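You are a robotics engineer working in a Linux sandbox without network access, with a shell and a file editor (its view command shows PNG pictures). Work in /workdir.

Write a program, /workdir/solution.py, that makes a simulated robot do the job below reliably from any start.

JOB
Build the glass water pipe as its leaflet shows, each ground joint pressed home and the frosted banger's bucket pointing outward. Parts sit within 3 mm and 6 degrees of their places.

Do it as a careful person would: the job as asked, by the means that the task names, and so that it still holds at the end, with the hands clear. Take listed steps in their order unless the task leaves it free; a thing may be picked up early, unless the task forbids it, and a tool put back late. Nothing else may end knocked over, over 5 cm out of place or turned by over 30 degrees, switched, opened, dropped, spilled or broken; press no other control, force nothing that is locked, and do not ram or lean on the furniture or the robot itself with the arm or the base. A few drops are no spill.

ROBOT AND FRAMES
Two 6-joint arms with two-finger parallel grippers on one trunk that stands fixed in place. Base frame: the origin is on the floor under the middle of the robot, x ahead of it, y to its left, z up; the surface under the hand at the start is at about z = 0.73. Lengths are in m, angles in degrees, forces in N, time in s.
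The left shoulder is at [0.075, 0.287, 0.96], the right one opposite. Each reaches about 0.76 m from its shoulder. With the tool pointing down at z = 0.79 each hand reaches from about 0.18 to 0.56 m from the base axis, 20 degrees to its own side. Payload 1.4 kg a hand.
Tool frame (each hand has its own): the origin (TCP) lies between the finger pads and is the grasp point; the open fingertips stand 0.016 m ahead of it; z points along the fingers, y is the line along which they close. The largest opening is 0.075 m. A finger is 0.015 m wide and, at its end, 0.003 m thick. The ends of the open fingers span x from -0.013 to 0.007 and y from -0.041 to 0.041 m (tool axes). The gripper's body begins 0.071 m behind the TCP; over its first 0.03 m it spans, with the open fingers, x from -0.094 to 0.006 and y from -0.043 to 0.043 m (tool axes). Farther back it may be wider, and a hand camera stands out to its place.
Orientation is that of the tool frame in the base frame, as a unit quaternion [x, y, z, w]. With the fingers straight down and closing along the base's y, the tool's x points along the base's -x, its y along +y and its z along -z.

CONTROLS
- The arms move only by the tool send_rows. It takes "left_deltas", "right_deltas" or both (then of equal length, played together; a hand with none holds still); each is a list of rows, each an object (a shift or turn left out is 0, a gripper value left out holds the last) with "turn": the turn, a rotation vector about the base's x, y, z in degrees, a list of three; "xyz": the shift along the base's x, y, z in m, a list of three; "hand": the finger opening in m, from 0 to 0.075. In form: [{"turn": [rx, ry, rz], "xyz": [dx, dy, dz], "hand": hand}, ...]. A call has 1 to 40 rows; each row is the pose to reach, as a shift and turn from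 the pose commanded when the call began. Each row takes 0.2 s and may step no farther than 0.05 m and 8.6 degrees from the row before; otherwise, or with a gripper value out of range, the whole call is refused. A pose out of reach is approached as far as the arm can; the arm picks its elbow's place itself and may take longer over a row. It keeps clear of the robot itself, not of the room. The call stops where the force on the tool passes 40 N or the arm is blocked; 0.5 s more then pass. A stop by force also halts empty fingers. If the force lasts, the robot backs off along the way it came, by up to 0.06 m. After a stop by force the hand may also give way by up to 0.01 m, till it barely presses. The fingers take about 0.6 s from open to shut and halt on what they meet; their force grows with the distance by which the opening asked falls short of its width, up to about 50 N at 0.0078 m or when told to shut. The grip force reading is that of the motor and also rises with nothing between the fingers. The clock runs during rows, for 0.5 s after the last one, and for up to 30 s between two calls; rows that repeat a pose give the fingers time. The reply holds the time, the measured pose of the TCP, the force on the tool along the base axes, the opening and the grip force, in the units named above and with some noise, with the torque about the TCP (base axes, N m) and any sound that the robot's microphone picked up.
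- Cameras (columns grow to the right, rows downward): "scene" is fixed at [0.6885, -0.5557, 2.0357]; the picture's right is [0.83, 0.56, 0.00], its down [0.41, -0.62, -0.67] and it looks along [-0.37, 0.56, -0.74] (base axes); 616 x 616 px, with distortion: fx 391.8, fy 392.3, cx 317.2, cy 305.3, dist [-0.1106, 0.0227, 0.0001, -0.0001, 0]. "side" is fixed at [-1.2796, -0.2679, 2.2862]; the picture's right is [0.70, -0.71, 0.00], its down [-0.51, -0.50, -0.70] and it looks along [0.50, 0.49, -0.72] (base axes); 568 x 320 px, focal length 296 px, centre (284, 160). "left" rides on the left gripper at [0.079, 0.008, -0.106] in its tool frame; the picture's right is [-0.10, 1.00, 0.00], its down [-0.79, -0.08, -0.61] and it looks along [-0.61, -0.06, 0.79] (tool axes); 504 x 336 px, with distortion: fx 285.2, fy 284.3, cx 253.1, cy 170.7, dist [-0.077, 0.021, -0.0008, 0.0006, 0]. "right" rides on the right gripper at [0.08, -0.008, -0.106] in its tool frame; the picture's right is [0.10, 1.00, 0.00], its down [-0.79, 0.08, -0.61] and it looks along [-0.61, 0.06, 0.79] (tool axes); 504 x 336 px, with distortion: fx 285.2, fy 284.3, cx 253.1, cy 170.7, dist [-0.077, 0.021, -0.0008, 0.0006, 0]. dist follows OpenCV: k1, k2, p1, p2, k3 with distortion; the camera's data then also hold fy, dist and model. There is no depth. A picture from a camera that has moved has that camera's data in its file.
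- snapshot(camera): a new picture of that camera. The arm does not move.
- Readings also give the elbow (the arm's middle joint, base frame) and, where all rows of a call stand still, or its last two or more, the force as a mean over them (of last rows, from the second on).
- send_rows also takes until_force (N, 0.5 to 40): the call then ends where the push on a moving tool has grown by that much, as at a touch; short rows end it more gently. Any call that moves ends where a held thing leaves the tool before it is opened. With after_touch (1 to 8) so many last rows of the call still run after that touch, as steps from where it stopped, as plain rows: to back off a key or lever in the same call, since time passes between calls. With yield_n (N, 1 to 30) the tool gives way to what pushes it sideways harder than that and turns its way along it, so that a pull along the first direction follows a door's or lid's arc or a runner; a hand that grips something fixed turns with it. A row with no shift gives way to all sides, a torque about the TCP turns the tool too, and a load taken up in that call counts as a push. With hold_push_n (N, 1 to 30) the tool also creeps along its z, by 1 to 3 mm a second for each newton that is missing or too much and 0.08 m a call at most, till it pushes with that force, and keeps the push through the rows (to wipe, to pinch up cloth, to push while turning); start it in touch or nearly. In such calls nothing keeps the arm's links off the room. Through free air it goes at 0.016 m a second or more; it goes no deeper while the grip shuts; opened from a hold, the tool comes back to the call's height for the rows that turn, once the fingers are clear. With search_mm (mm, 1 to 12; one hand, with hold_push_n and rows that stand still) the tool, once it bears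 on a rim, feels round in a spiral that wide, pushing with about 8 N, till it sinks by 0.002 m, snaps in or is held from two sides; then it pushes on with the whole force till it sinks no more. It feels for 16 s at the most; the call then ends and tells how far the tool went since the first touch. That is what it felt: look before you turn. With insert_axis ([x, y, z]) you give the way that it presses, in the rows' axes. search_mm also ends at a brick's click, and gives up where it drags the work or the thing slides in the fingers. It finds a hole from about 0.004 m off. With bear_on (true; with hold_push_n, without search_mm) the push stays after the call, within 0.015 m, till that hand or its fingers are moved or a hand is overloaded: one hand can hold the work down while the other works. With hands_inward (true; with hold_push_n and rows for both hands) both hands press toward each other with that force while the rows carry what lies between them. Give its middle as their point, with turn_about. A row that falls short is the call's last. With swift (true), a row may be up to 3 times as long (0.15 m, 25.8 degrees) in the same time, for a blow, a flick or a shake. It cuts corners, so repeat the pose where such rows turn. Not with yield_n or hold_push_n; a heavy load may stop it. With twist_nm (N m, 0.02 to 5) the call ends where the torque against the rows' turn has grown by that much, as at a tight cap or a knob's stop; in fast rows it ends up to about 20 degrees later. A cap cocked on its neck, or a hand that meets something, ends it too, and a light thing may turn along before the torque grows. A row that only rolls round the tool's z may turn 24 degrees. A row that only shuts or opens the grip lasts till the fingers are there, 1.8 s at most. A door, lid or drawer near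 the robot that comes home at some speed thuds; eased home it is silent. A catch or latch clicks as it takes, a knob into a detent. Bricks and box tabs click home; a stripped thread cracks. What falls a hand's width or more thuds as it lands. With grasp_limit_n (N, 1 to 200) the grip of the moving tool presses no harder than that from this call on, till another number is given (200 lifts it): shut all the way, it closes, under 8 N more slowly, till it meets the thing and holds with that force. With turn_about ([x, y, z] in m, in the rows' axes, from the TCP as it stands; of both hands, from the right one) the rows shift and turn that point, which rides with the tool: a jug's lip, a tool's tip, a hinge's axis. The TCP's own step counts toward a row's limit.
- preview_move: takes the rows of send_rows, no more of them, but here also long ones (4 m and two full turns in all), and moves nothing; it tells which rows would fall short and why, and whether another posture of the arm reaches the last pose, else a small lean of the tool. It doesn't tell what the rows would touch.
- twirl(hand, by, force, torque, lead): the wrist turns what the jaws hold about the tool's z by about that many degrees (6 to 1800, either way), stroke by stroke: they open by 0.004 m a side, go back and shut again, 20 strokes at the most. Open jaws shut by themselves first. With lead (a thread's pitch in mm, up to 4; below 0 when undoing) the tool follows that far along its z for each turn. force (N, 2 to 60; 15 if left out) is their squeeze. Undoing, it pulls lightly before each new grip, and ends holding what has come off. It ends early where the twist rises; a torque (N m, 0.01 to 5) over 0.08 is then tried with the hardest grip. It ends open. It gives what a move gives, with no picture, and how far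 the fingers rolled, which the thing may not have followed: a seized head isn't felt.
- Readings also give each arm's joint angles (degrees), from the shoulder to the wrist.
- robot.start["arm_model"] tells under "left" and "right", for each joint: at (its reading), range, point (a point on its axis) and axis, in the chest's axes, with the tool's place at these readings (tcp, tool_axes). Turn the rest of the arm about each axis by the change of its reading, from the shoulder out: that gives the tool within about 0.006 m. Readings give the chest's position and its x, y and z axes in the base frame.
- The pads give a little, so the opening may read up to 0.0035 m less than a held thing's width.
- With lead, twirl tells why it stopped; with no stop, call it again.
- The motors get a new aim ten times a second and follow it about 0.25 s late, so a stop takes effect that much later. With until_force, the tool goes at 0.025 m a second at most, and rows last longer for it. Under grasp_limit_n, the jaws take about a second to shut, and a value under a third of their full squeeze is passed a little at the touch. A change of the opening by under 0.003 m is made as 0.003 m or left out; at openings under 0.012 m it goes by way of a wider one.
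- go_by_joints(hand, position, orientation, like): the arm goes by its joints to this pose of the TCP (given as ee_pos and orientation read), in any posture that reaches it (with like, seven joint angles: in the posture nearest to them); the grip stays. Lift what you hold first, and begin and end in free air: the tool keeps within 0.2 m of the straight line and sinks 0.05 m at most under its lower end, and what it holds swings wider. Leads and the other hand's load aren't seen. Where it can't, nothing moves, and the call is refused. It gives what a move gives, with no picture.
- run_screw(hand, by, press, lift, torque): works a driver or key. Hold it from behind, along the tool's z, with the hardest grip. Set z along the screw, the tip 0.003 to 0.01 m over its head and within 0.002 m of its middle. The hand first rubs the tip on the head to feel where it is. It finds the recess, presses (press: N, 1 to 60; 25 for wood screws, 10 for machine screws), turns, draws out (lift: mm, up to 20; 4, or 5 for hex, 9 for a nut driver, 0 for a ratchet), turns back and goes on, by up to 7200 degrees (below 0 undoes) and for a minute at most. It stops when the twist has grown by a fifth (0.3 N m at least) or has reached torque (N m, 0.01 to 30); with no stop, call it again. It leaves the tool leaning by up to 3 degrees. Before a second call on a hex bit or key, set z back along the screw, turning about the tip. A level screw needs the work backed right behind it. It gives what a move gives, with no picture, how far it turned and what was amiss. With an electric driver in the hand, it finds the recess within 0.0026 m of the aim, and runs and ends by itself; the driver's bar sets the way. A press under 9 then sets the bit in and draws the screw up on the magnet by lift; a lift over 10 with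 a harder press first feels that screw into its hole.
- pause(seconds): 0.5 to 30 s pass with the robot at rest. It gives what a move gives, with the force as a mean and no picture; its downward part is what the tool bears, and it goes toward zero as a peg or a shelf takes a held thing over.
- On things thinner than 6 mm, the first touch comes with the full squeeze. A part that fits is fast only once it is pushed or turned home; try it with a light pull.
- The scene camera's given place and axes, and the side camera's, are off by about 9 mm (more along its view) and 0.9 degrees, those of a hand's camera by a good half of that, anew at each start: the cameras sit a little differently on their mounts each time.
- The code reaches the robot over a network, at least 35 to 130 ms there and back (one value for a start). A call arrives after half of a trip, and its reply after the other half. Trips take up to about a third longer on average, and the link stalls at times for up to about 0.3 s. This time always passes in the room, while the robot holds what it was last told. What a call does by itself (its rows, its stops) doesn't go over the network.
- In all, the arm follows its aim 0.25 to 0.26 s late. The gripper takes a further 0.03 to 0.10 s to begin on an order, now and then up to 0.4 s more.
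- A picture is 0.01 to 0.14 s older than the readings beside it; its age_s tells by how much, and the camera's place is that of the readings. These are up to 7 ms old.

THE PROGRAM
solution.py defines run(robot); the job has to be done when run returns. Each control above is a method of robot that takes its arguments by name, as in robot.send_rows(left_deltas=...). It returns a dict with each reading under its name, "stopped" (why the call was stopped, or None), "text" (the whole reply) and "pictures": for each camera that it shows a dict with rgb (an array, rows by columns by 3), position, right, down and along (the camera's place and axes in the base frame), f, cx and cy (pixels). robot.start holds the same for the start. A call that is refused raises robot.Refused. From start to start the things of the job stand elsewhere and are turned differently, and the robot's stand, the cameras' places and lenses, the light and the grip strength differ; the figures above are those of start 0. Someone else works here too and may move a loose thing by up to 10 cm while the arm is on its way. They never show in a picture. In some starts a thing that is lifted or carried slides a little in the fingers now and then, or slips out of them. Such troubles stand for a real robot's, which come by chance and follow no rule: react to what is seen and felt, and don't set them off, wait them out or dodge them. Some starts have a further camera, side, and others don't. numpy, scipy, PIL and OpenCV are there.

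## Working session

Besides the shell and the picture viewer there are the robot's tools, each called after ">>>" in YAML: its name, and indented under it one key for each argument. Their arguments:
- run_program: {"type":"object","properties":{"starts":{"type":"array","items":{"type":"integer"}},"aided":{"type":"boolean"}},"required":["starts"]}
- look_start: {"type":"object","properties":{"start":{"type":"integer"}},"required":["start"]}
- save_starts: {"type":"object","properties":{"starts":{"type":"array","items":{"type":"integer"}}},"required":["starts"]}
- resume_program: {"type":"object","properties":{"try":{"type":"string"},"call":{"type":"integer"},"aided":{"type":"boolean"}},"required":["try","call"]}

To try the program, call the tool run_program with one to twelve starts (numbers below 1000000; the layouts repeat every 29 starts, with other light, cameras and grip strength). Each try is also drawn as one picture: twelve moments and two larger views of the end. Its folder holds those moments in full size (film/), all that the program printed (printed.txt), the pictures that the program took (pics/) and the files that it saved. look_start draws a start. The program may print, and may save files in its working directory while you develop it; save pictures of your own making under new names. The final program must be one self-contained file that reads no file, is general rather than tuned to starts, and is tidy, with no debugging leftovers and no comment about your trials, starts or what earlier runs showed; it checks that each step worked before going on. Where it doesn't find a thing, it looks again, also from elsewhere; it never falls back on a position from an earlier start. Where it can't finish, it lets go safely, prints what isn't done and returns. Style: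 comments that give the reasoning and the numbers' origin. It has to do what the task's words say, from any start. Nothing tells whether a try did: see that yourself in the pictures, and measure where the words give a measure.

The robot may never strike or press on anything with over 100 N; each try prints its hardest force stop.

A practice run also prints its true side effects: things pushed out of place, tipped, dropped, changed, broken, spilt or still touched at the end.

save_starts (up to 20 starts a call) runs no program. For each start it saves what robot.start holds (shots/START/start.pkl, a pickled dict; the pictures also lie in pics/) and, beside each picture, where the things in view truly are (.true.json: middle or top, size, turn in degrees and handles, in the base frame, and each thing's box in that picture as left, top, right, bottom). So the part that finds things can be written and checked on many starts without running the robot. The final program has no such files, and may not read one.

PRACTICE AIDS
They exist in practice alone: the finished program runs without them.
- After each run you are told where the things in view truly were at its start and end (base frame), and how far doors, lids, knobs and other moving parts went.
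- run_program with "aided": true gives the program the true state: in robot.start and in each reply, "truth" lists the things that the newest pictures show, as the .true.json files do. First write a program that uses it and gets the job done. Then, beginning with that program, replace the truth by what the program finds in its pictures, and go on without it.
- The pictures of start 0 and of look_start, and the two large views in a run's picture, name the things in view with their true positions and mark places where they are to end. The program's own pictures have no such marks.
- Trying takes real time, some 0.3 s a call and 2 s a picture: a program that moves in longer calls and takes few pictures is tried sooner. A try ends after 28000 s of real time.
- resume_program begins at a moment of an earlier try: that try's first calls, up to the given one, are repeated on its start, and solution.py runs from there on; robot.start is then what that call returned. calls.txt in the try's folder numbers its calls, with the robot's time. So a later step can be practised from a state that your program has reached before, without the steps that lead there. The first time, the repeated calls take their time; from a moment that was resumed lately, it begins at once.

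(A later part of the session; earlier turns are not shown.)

```bash
cd /workdir && python3 - <<'EOF'
def sub(f,a,b,n=1):
    s=open(f).read();assert s.count(a)>=1,(f,a);open(f,'w').write(s.replace(a,b) if n==0 else s.replace(a,b,n))
m='src/60_motion.py'
sub(m,'''        """Send the arm through these joint aims, a row each. Tells whether it was not stopped."""''','''        """Send the arm through these joint aims, a row each. Tells whether it got through them all."""''')
sub(m,'''            self.note(self.robot.send_rows(**{arm.name + "_deltas": rows}, **options))
            self.aim[arm] = arm.q if self.reply["stopped"] else batch[-1]
            if self.reply["stopped"]:
                self.aim = {arm: arm.q for arm in self.aim}
                return False
        return True
''','''            try:
                self.note(self.robot.send_rows(**{arm.name + "_deltas": rows}, **options))
            except self.robot.Refused:
                return False
            # After a stop, or a row that fell short, the robot takes the pose where it is for its aim.
            if self.reply["stopped"] or "out of reach" in self.reply["text"]:
                self.aim.update({each: each.q for each in (self.aim if self.reply["stopped"] else [arm])})
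                return False
            self.aim[arm] = batch[-1]
        return True
''')
sub(m,'''    def lag(self, arm):
        return self.aim[arm] - arm.q

''','''    def aim_for(self, arm, aim, stride=0.012, still=0):
        """Change the joints' aim and hold it for so many rows."""
        return self.play(arm, self.paced(arm, np.array([self.aim[arm], aim]), stride) + [aim] * still)

''')
sub(m,'''        """Correct until the tool is at pose; its height matters half as much."""
        for _ in range(tries):
            shift, rotvec = between(arm.pose, pose)
            if length(shift * (1, 1, 0.5)) < within and length(rotvec) < 1.2 * DEG:
                break
            if not self.glide(arm, moved_by(arm.pose, shift, 0.8 * rotvec)):
                return False
        return True
''','''        """Correct until the tool is at pose; its height matters half as much. Tells whether the way was free:
        friction swallows up to 7 mm of a correction, and one that fails by more is taken back."""
        for _ in range(tries):
            aim, (shift, rotvec) = self.aim[arm], between(arm.pose, pose)
            if length(shift * (1, 1, 0.5)) < within and length(rotvec) < 1.2 * DEG:
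                break
            if not self.glide(arm, moved_by(arm.pose, shift, 0.8 * rotvec)):
                return False
            if length(between(arm.pose, pose)[0]) > max(0.7 * length(shift), 8 * MM):
                self.aim_for(arm, aim)
                return False
        return True
''')
s=open(m).read();s=s[:s.index("    def press(self")]+'''    @staticmethod
    def give(arm, point):
        """By how much each joint has to be aimed past its place for each newton of push straight down through point."""
        return (np.cross(arm.axes, point - arm.points) @ -UP) * (1 / STIFFNESS + Arm.GIVE)


''';open(m,'w').write(s)

w='src/50_world.py'
sub(w,'''    def hand(self):
''','''    def margin(self, q):
        """The joints' stops go by their readings, not by their true angles q."""
        return joint_margin(q - self.slack(self.torques))

    def hand(self):
''')
p='src/55_plan.py'
sub(p,'''np.minimum.reduce([joint_margin(q)] + [
            joint_margin(joints_for''','''np.minimum.reduce([arm.margin(q)] + [
            arm.margin(joints_for''')
sub(p,"keep = joint_margin(q) > 7 * DEG","keep = arm.margin(q) > 6 * DEG")
sub(p,'''    def route(self, arm, goal, opening):
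        """Joint angles along a clear way to the goal, with the clearance at each; None if there is none.
''','''    def route(self, arm, goal, opening, least=0.0):
        """Joint angles along a clear way to a goal with at least this room, and the room at each; None if there is none.
''')
sub(p,'''        floor = min(0.012''','''        if room[1] < least or arm.margin(q[1]) < 0.5 * DEG:
            return None
        floor = min(0.012''')
sub(p,"(joint_margin(q[2:]) > 3 * DEG)","(arm.margin(q[2:]) > 3 * DEG)")
EOF
cat > src/70_task.py <<'EOF'
# ----------------------------------------------------------------------------- the job

# Tool place (of the left hand), heading and pitch, from which the cameras together see the bench twice over.
SURVEY = [((0.27, 0.18, 1.05), 0, 15), ((0.26, 0.42, 1.03), 0, 12), ((0.35, 0.42, 0.96), -45, 5)]
# Spots on the left half of the bench for a closer search from the side, which also sees behind things.
SEARCH = [(0.33, 0.16), (0.57, 0.16), (0.55, 0.42), (0.31, 0.42), (0.44, 0.27), (0.66, 0.30), (0.44, 0.03), (0.44, 0.55)]
GRIP_FORCE = 45  # N; holds against the 25 N that the tightest joint may need


class Setback(Exception):
    """A step did not come off. The part is then taken up anew from what the cameras show."""


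class Builder:
    def __init__(self, robot):
        self.world = World()
        self.hands = Hands(robot, self.world)
        self.eyes = Eyes(self.world, self.hands)
        self.planner = Planner(self.world)
        self.arms = list(self.world.arms.values())
        self.parts = [self.world.bodies[name] for name in SEATS]
        self.home = set()

    # ---- getting about

    def other(self, arm):
        return self.world.arms[-arm.side]

    def load(self, arm):
        return next((part for part in self.parts if part.parent is arm), None)

    def go(self, arm, pose, opening=None):
        """Take the tool to a pose by a clear way, with the other arm parked if it is in that way."""
        widest, other = max(arm.opening, opening or 0), self.other(arm)
        legs = self.planner.route(arm, pose, widest, -2 * MM)
        if (legs is None or min(room.min() for _, room in legs) < 0.02) and not self.load(other) and self.park(other):
            legs = self.planner.route(arm, pose, widest, -2 * MM)
        if legs is None:
            raise Setback("there is no clear way")
        if not self.hands.follow(arm, legs, opening):
            raise Setback("the arm was stopped on its way")

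    def try_going(self, arm, pose, opening=None):
        """Like go, for poses in the open that can be done without. Tells whether the arm got there."""
        legs = None if pose is None else self.planner.route(arm, pose, opening or arm.opening, 0.015)
        return legs is not None and self.hands.follow(arm, legs, opening)

    def park(self, arm):
        """Tells whether the arm had to move for it."""
        return length((arm.pose - PARK[arm.side])[:3, 3]) > 0.03 and self.try_going(arm, PARK[arm.side])

    def aim_at(self, arm, target, distance, **options):
        """Bring a free hand's camera to bear on the target. Tells whether there was a way to."""
        return self.try_going(arm, self.planner.viewpoint(arm, target, distance, **options), 0.075)

    def glide(self, arm, pose, **options):
        if not self.hands.glide(arm, pose, **options):
            raise Setback("the arm was stopped")

    def settle(self, arm, pose, within):
        if not self.hands.settle(arm, pose, within):
            raise Setback("something is in the hand's way")

    # ---- finding the parts

    def survey(self, wanted):
        """Look over the bench from one place after another until all that is wanted has been found."""
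        eyes, older, free = self.eyes, [], [arm for arm in self.arms if not self.load(arm)]
        for count, stop in enumerate(SURVEY + SEARCH):
            for arm in free:
                mirror = np.array([1, arm.side, 1])
                if stop in SURVEY:
                    place, yaw, pitch = stop
                    self.try_going(arm, frame(place * mirror, tool_axes(yaw * arm.side * DEG, pitch * DEG)), 0.075)
                else:
                    self.aim_at(arm, np.r_[stop, TABLE_Z + 0.02] * mirror, 0.27, unlike=[np.array([1.0, 0, -1])])
            views = eyes.look(*free)
            eyes.revise(older)
            eyes.find_fixtures(views, older)
            if count >= 2:
                eyes.fill_racks([part for part in self.parts if part.lost and part not in self.home], views + older)
                for body in [body for body in wanted if body.lost and body not in self.home]:
                    eyes.find(body, views + older, least=0.66 - 0.02 * count)
            older += frozen(views)
            if not any(body.lost for body in wanted):
                return True
        return False

    def examine(self, body):
        """Look at a body closely from two sides. Tells whether it is there, or was found nearby."""
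        older, sights, there = [], [], False
        for _ in range(2):
            spot = body.centre
            for arm in sorted(self.arms, key=lambda arm: length(spot - SHOULDER[arm.side])):
                if not self.load(arm) and self.aim_at(arm, spot, 0.12 + 1.4 * body.radius, unlike=sights, ignore=[body]):
                    views = self.eyes.look(arm)
                    there = not body.lost and self.eyes.confirm(body, views)
                    if body.parent is None and body not in self.home and (not there or body.name in SEATS):
                        there = self.eyes.find(body, views + older) or there
                    sights.append(spot - arm.camera[:3, 3])
                    older += frozen(views)
                    break
        return there

    def locate(self, body):
        """Make sure of where a body is that stands free, or that was not at its place."""
        for _ in range(2):
            if not body.lost and body.parent is not None:
                return
            if body.known:
                self.world.put(body, None, body.pose, 0 * LYING)
                self.eyes.doubt(body, 2)
                if self.examine(body):
                    return
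            body.missed = True
            if not self.survey([body]):
                break
        raise Setback("%s not found" % body.name)

    def expect(self, part, views):
        """Check that the views show the part, which may have moved a little with its rack or by itself."""
        support = part if part.parent is None else self.world.base if self.world.in_socket(part) else part.parent
        if self.world.agreement(views, part) < 0.7 and not self.eyes.confirm(support, views):
            support.missed = True
        elif not self.eyes.confirm(part, views):
            part.missed = True
        if part.lost:
            raise Setback("it is not where it was")

    # ---- handling

    def take(self, part, move):
        """Close the fingers on the part, correcting the aim by the hand's own camera as it comes nearer."""
        arm, world, planned = move.arm, self.world, part.centre
        self.go(arm, backed_off(part.pose @ move.grip), move.width + SPARE)
        self.expect(part, self.eyes.look(arm))
        if length(part.centre - planned) > 0.015:
            raise Setback("it is not where the grip was planned for")
        self.settle(arm, backed_off(part.pose @ move.grip, BACK_OFF - 0.01), 2 * MM)
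        self.glide(arm, part.pose @ move.grip, stride=0.01)
        for _ in range(2):
            self.eyes.look(arm)
            off = length(between(arm.pose, part.pose @ move.grip)[0])
            self.settle(arm, part.pose @ move.grip, 1 * MM)
            if off < 5 * MM:
                break
        self.hands.fingers(arm, 0, grasp_limit_n=GRIP_FORCE)
        # The pads give by up to 3.5 mm, and the glass is not quite the round shape that it is taken for.
        if not -6 * MM < arm.opening - move.width < 2.5 * MM:
            self.let_go(arm, max(arm.opening, move.width))
            part.missed = not world.in_socket(part)
            raise Setback("the fingers did not close on it as planned")
        # The pads centre the part and square it to them; only its place and tilt along them remain as seen.
        shift, rotvec = between(frame(), inverse(arm.pose) @ part.pose @ move.grip)
        held = arm.pose @ frame(shift * (1, 0, 1), turn(rotvec * (0, 1, 0))) @ inverse(move.grip)
        world.put(part, arm, held, (1.5, 0.5, 1.5, 1.5, 2.5, 1.5), arm.pose)

    def let_go(self, arm, width):
        self.hands.fingers(arm, width + SPARE)
        self.hands.glide(arm, backed_off(arm.pose))

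    def holds(self, part):
        """The thinnest stretch of any part is 8 mm across."""
        return isinstance(part.parent, Arm) and part.parent.opening > 5 * MM

    def watch(self, part, arms):
        """Look at the part in the hand, which may have slid between the fingers or out of them."""
        if not self.holds(part):
            raise Setback("it slipped out of the fingers")
        views = self.eyes.look(*arms)
        self.eyes.confirm(part, views)
        return views

    def lower(self, part, goal, height):
        """Lower the part until it is this high over its goal, or meets something."""
        arm = part.parent
        for _ in range(4):
            left = (part.pose - goal)[2, 3] - height
            if left < 2 * MM:
                break
            self.glide(arm, shifted(arm.pose, -left * UP), stride=0.005, still=3)
            if self.hands.force(arm)[2] > 3.5:
                break

    def set_down(self, part, goal):
        arm = part.parent
        self.go(arm, shifted(goal, 0.03 * UP) @ inverse(part.local))
        for height in (0.015, 0.006):
            self.watch(part, [arm])
            self.hands.settle(arm, shifted(goal, height * UP) @ inverse(part.local), 2 * MM)
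        self.lower(part, goal, -2 * MM)
        self.world.put(part, None, shifted(part.pose, (goal - part.pose)[2, 3] * UP), 2 * LYING)
        self.let_go(arm, arm.opening)

    # ---- making a joint

    def over_seat(self, part, goal, shift):
        """The tool's pose that holds the part shifted from its seat as now known; a round part keeps the spin of goal."""
        seat = self.world.seat(part)
        return frame(seat[:3, 3] + shift, (goal if part.round else seat)[:3, :3]) @ inverse(part.local)

    def miss(self, part):
        return (part.pose - self.world.seat(part))[:3, 3]

    def present(self, part, goal):
        """Hold the part 22 mm clear over its socket and bring the other hand's camera to watch from the side.
        Gives the arms whose cameras see the joint."""
        arm, world = part.parent, self.world
        parent, _, depth = SEATS[part.name]
        height = (CLEAR_HEIGHTS[part.name] + 0.022) * UP
        for _ in range(3):
            self.go(arm, self.over_seat(part, goal, height))
            if self.eyes.confirm(world.base, self.watch(part, [arm])):
                mouth = carry(world.seat(part), (depth + 5) * MM * UP)
                watching = self.aim_at(self.other(arm), mouth, 0.19, unlike=[mouth - arm.camera[:3, 3], UP],
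                                       ignore=[part, world.bodies[parent]],
                                       sweep=(0, -height, -height - BACK_OFF * arm.pose[:3, 2]))
                return self.arms if watching else [arm]
            self.park(arm)
            self.locate(world.base)
        raise Setback("the base is not where it was")

    def line_up(self, part, goal, cameras, offset):
        """Bring the part's foot to 4 mm over the socket's mouth, down a funnel that narrows as the aim improves."""
        depth = SEATS[part.name][2] * MM
        for _ in range(4):
            self.eyes.confirm(self.world.base, self.watch(part, cameras))
            miss = self.miss(part) - offset
            aside = length(miss[:2])
            height = (CLEAR_HEIGHTS[part.name] if aside > 2.5 * MM and miss[2] > CLEAR_HEIGHTS[part.name] else depth) + 4 * MM
            near = miss[2] < depth + 12 * MM and aside < 2.5 * MM
            target = self.over_seat(part, goal, offset + (height + (0 if near else 4 * MM)) * UP)
            if not self.hands.settle(part.parent, target, 0.6 * MM) or near:
                break

    def enter(self, part, goal, cameras):
        """Lower the part's foot into the socket. A foot that lands on the rim is lifted and tried
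        again, offset by the miss that the cameras show, or else to each side in turn."""
        arm, depth, offset = part.parent, SEATS[part.name][2] * MM, np.zeros(3)
        for attempt in range(7):
            self.line_up(part, goal, cameras, offset)
            hovering = self.hands.aim[arm]
            self.lower(part, self.world.seat(part), max(depth - 0.01, 0))
            self.watch(part, cameras)
            miss = self.miss(part)
            if miss[2] < depth - 4 * MM and length(miss[:2]) < 6 * MM:
                return
            self.eyes.doubt(self.world.base, 0.5)
            self.hands.aim_for(arm, hovering)
            self.glide(arm, shifted(arm.pose, 6 * MM * UP))
            side = 1.5 * MM * np.array([np.cos(attempt * 2.4), np.sin(attempt * 2.4), 0])
            offset = offset - 0.7 * miss * (1, 1, 0) if 1.2 * MM < length(miss[:2]) < 4 * MM and attempt % 2 == 0 else side
        raise Setback("its foot did not find the socket")

    def press_home(self, part, goal, push):
        """Lower the part to its seat and press with growing force until the joint snaps home."""
        arm, hands, snaps = part.parent, self.hands, self.hands.snaps
        if self.miss(part)[2] > 8 * MM:
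            self.glide(arm, self.over_seat(part, goal, 5 * MM * UP), stride=0.005, still=3)
        if hands.force(arm)[2] < 3.5:
            self.lower(part, self.world.seat(part), -4 * MM)
        rest, resting, give = hands.aim[arm], hands.force(arm)[2], hands.give(arm, part.pose[:3, 3])
        # A wrist that has to be aimed far past its place twists the part rather than pressing it.
        most, force = min(6 if part.name in DROP_IN else 26, push, 15 * DEG / abs(give).max()), resting
        while hands.snaps == snaps and force < most - 1:
            force = min(force + 4, most)
            if not hands.aim_for(arm, rest + (force - resting) * give, stride=0.003, still=3):
                raise Setback("the push was stopped")
        hands.aim_for(arm, rest + (1 - resting) * give, stride=0.008)

    def join(self, part, move, in_socket):
        arm, world, snaps, cameras = move.arm, self.world, self.hands.snaps, [move.arm]
        if not in_socket:
            cameras = self.present(part, move.goal)
            self.enter(part, move.goal, cameras)
        self.press_home(part, move.goal, move.push)
        snapped = self.hands.snaps > snaps
        self.eyes.doubt(world.base, 0.7)
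        if not snapped:
            self.watch(part, cameras)
            if not self.at_seat(part):
                raise Setback("it does not go down into its socket")
        self.put_in_socket(part)
        self.let_go(arm, move.width)
        self.eyes.doubt(world.base, 0.3)
        there = self.eyes.confirm(part, self.eyes.look(*cameras))
        if snapped:
            self.home.add(part)
        else:
            part.missed = not there

    def at_seat(self, part):
        """Whether the part is deep enough in its socket to stay there."""
        miss = self.miss(part)
        return length(miss[:2]) < 6 * MM and abs(miss[2]) < max(4 * MM, 0.4 * SEATS[part.name][2] * MM)

    def put_in_socket(self, part):
        pose, seat = part.pose, self.world.seat(part)
        pose = frame(seat[:3, 3], swing(pose[:3, 2], seat[:3, 2]) @ pose[:3, :3])
        self.world.put(part, self.world.bodies[SEATS[part.name][0]], pose, 1.5 * IN_SOCKET, seat)

    def sits_right(self, part):
        return length(self.miss(part)) < 3 * MM and angle_between(part.pose[:3, 2], UP) < 5 * DEG

    # ---- the leaflet's steps

    def recover(self, part):
        """Leave nothing in the hands and both arms parked."""
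        arm = part.parent
        for _ in range(3):
            if self.holds(part):
                try:
                    self.hands.glide(arm, shifted(arm.pose, 0.03 * UP))
                    self.park(self.other(arm))
                    self.set_down(part, self.planner.put_down(part))
                except Setback:
                    pass
        if isinstance(part.parent, Arm):
            self.hands.fingers(arm, 0.075)
            part.parent = part.local = None
        for arm in self.arms:
            self.park(arm)

    def install(self, part):
        """One try at a part: by way of stopovers on the table if need be, and with a new grip for the push."""
        world = self.world
        for _ in range(5):
            for body in (world.base, world.racks[SLOTS[part.name][0]]):
                if body.lost:
                    self.locate(body)
            self.locate(part)
            if part.parent is None and self.at_seat(part):
                self.put_in_socket(part)
            in_socket = world.in_socket(part)
            if in_socket and part.name in DROP_IN and self.sits_right(part):
                self.home.add(part)
                return
            move = self.planner.next_move(part, 25 * (in_socket and part.name not in DROP_IN))
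            if move is None:
                raise Setback("no grip on it is within reach")
            self.take(part, move)
            if not in_socket:
                self.glide(move.arm, shifted(move.arm.pose, LIFT * UP), stride=0.01)
            if move.to_seat:
                self.join(part, move, in_socket)
                self.park(self.other(move.arm))
            else:
                self.watch(part, [move.arm])
                self.set_down(part, move.goal)
            if part in self.home:
                return
        raise Setback("it has not gone home")

    def build(self):
        self.survey(list(self.world.bodies.values()))
        for step in STEPS:
            parts = [self.world.bodies[name] for name in step]
            for _ in range(5):
                for part in [part for part in parts if part not in self.home]:
                    try:
                        self.install(part)
                    except Setback as setback:
                        print("%s: %s" % (part.name, setback))
                        self.recover(part)
            if not self.home.issuperset(parts):
                break
        for arm in self.arms:
            self.park(arm)


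def run(robot):
    builder = Builder(robot)
    builder.build()
    left = [part.name for part in builder.parts if part not in builder.home]
    print("Not done: " + ", ".join(left) if left else "The pipe is built.")


EOF
python3 - <<'EOF'
def sub(f,a,b,n=1):
    s=open(f).read();assert s.count(a)>=1,(f,a);open(f,'w').write(s.replace(a,b) if n==0 else s.replace(a,b,n))
sub('/workdir/src/40_kit.py',"# The leaflet's steps",'''# How high over its seat each part's foot is clear of everything; a diffuser's stem stands 19 mm out of its socket.
CLEAR_HEIGHTS = {name: (depth + 19 * name.endswith("chamber")) * MM for name, (_, _, depth) in SEATS.items()}
# The leaflet's steps''')
p='/workdir/src/55_plan.py'
sub(p,'''        parent, _, depth = SEATS[part.name]
        merit, poses = self.rate(arm, part, self.world.seat(part)[None], grips, widths, depth * MM + 0.015,
                                 [self.world.bodies[parent]])''','''        merit, poses = self.rate(arm, part, self.world.seat(part)[None], grips, widths, CLEAR_HEIGHTS[part.name] + 0.02,
                                 [self.world.bodies[SEATS[part.name][0]]])''')
sub(p,'''"""A pose on the table for the part as it sits in the hand now; None if there is none."""''','''"""The best pose on the table for the part as it sits in the hand now."""''')
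sub(p,'''        best = (merit[:, 0] + onward).argmax()
        return goals[best, 0] if merit[best, 0] > -np.inf else None''','''        return goals[(merit[:, 0] + onward).argmax(), 0]''')
EOF
cat net/v1.log
```

```text
params 72615 pictures 543 46
0.02 167 loss 0.3220 974 893 961 746 809 825 913 926 886 897 720 912 891 825 733
0.12 1009 loss 0.3359 978 910 964 756 823 828 927 945 916 918 715 917 899 753 817
0.22 1838 loss 0.3379 977 887 961 834 815 906 900 929 731 900 725 904 891 875 724
```

```bash
cd /workdir && cat > devassist.py <<'EOF'
# ---- truth as an extra measurement, for collecting labelled pictures (development only)
def full_misfit(b,t,pose):
    m=truth_misfit(b,t,pose)
    if t['tilt']<=4 and b.name in SEATS: m=np.r_[m,-pose[:2,2]*.45*MM/(max(.7,t['tilt'])*DEG)]
    return m
def assist(eyes,b,t):
    w=eyes.world
    for k in range(2):
        pose=b.pose;m=full_misfit(b,t,pose)
        J=np.array([(full_misfit(b,t,pose@nudge(-e))-full_misfit(b,t,pose@nudge(e)))/(2*e.max()) for e in np.diag([1e-3]*3+[.005]*3)]).T
        Hm=J@np.linalg.inv(adjoint(pose))@b.sensitivity(w.size);S=Hm@w.covariance@Hm.T+np.eye(len(m))*(.5*MM)**2;chi=m@np.linalg.solve(S,m)
        if chi<35:
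            K=w.covariance@Hm.T@np.linalg.inv(S);d=K@m;w.covariance=w.covariance-K@S@K.T
            for n in w.nodes: n.restore(n.save(),d[n.states])
            return
        if k or length(m[:3])>.025: return
        w.loosen(b,np.array([1,1,1,1,1,1])*(4 if b.name in SEATS else 4*STANDING))
_fit=World.fit
def fit_assisted(s,views,bodies):
    if 'eyes' in CUR and any(v.arm is s.arms[v.arm.side] for v in views):
        for b in sorted(bodies,key=lambda b:b.name in SEATS):
            t=truth_of(b,CUR['truth'][::-1])
            if t: assist(CUR['eyes'],b,t)
    return _fit(s,views,bodies)
World.fit=fit_assisted
_find=Eyes.find
def find_assisted(s,b,views,least=.55):
    w=s.world;saved=w.save();ok=_find(s,b,views,least)
    if b.name not in SEATS: return ok
    ts=[t for t in CUR['truth'][::-1] if t['name']==TRUE_NAME.get(b.name,b.name)]
    if 'diffuser' in b.name:
        o=w.bodies['first diffuser' if b.name[0]=='s' else 'second diffuser'];ts=[t for t in ts if o.lost or length(o.centre-t['centre'])>.02]
    if not ts: return ok
    t=ts[0];c=np.array(t['centre'])
    if ok and abs(truth_misfit(b,t,b.pose)).max()<.005: return ok
    log('  VISION',('wrong' if ok else 'missed'),b.name);w.restore(saved)
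    W=sorted(s.windows(b,views,c),key=lambda x:-x.weight*x.chance.sum())[:3]
    R=np.array([turn(UP*y)@turn(np.array([np.cos(d),np.sin(d),0])*t['tilt']*DEG) for y in np.arange(24)*15*DEG for d in ([0] if b.round else np.arange(8)*np.pi/4)])
    poses=frame(c-R@true_middle(b),R);vals=np.array([likeness(W,p) for p in poses])
    if vals.max()<.3: return False
    w.put(b,None,poses[vals.argmax()],(1,1,1,6,6,6));assist(s,b,t);_fit(w,views,[b]);return True
Eyes.find=find_assisted
def dev_setup(b,robot): CUR['eyes']=b.eyes
EOF
python3 - <<'EOF'
s=open('/workdir/devtask.py').read()
s=s.replace("def t_pic(s,r,dt,arm):\n","class Abort(BaseException): pass\nLIMIT=dict(pics=260,setbacks=7)\ndef t_pic(s,r,dt,arm):\n    CUR['pics']=CUR.get('pics',0)+1\n    if CUR['pics']>LIMIT['pics'] or CUR.get('setbacks',0)>LIMIT['setbacks']: raise Abort\n")
s=s.replace("def print(*a): log(","def print(*a): CUR['setbacks']=CUR.get('setbacks',0)+1;log(")
s=s.replace("        b.build();left=","        try: b.build()\n        except Abort: print('ABORT')\n        left=")
s=s.replace("'press_home','let_go'","'press_home','present','let_go'").replace("n in('aim_at','examine','survey','press_home') and (r is False or n=='press_home')","n in('aim_at','examine','survey') and r is False")
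s=s.replace("_print=print\n","traced(Hands,'settle',lambda s,r,dt,arm,pose,*a,**k:(r is False or length(between(arm.pose,pose)[0])>.003) and log('      settle',r,mm(between(arm.pose,pose)[0])))\ntraced(Planner,'route',lambda s,r,dt,arm,*a,**k:(r is None or min(x.min() for _,x in r)<.004) and log('      route',arm.name,None if r is None else '%.1f'%(1e3*min(x.min() for _,x in r))))\n_print=print\n")
s=s.replace("if b or arm.name+'_mean force' in s.reply and len(aims)<14","if b or not r or arm.name+'_mean force' in s.reply and len(aims)<14 and abs(s.force(arm)).max()>2.5 or k")
open('/workdir/devtask.py','w').write(s)
EOF
./mk.sh devtask.py devassist.py; sleep 420; cat net/v1.log
```

```text
params 72615 pictures 543 46
0.02 167 loss 0.3220 974 893 961 746 809 825 913 926 886 897 720 912 891 825 733
0.12 1009 loss 0.3359 978 910 964 756 823 828 927 945 916 918 715 917 899 753 817
0.22 1838 loss 0.3379 977 887 961 834 815 906 900 929 731 900 725 904 891 875 724
0.32 2713 loss 0.3272 981 923 961 806 822 878 925 932 869 909 730 890 913 917 811
0.42 3551 loss 0.3208 978 869 964 829 861 813 930 937 892 908 783 915 922 842 770
0.52 4364 loss 0.3111 978 936 965 760 851 942 935 944 916 917 774 924 918 780 848
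0.62 5183 loss 0.2997 981 930 966 827 834 940 925 941 892 918 777 928 919 851 763
0.72 5965 loss 0.2917 982 939 966 834 847 940 937 945 912 916 742 894 913 732 813
0.82 6805 loss 0.2859 986 931 969 859 870 942 940 945 934 920 785 930 918 883 818
```

```bash
cd /workdir && while pgrep -f train.py >/dev/null; do sleep 3; done; tail -1 net/v1.log; python3 export.py net/v1.pkl; ./mk.sh devtask.py devassist.py; (for i in $(seq 40); do sleep 45; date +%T; top -b -n1 | head -14 | tail -12 | cut -c1-90; done > /tmp/top.log 2>&1 &)
```

```text
end 8299 986 941 971 853 880 946 940 949 933 924 788 935 923 902 860
72780
```

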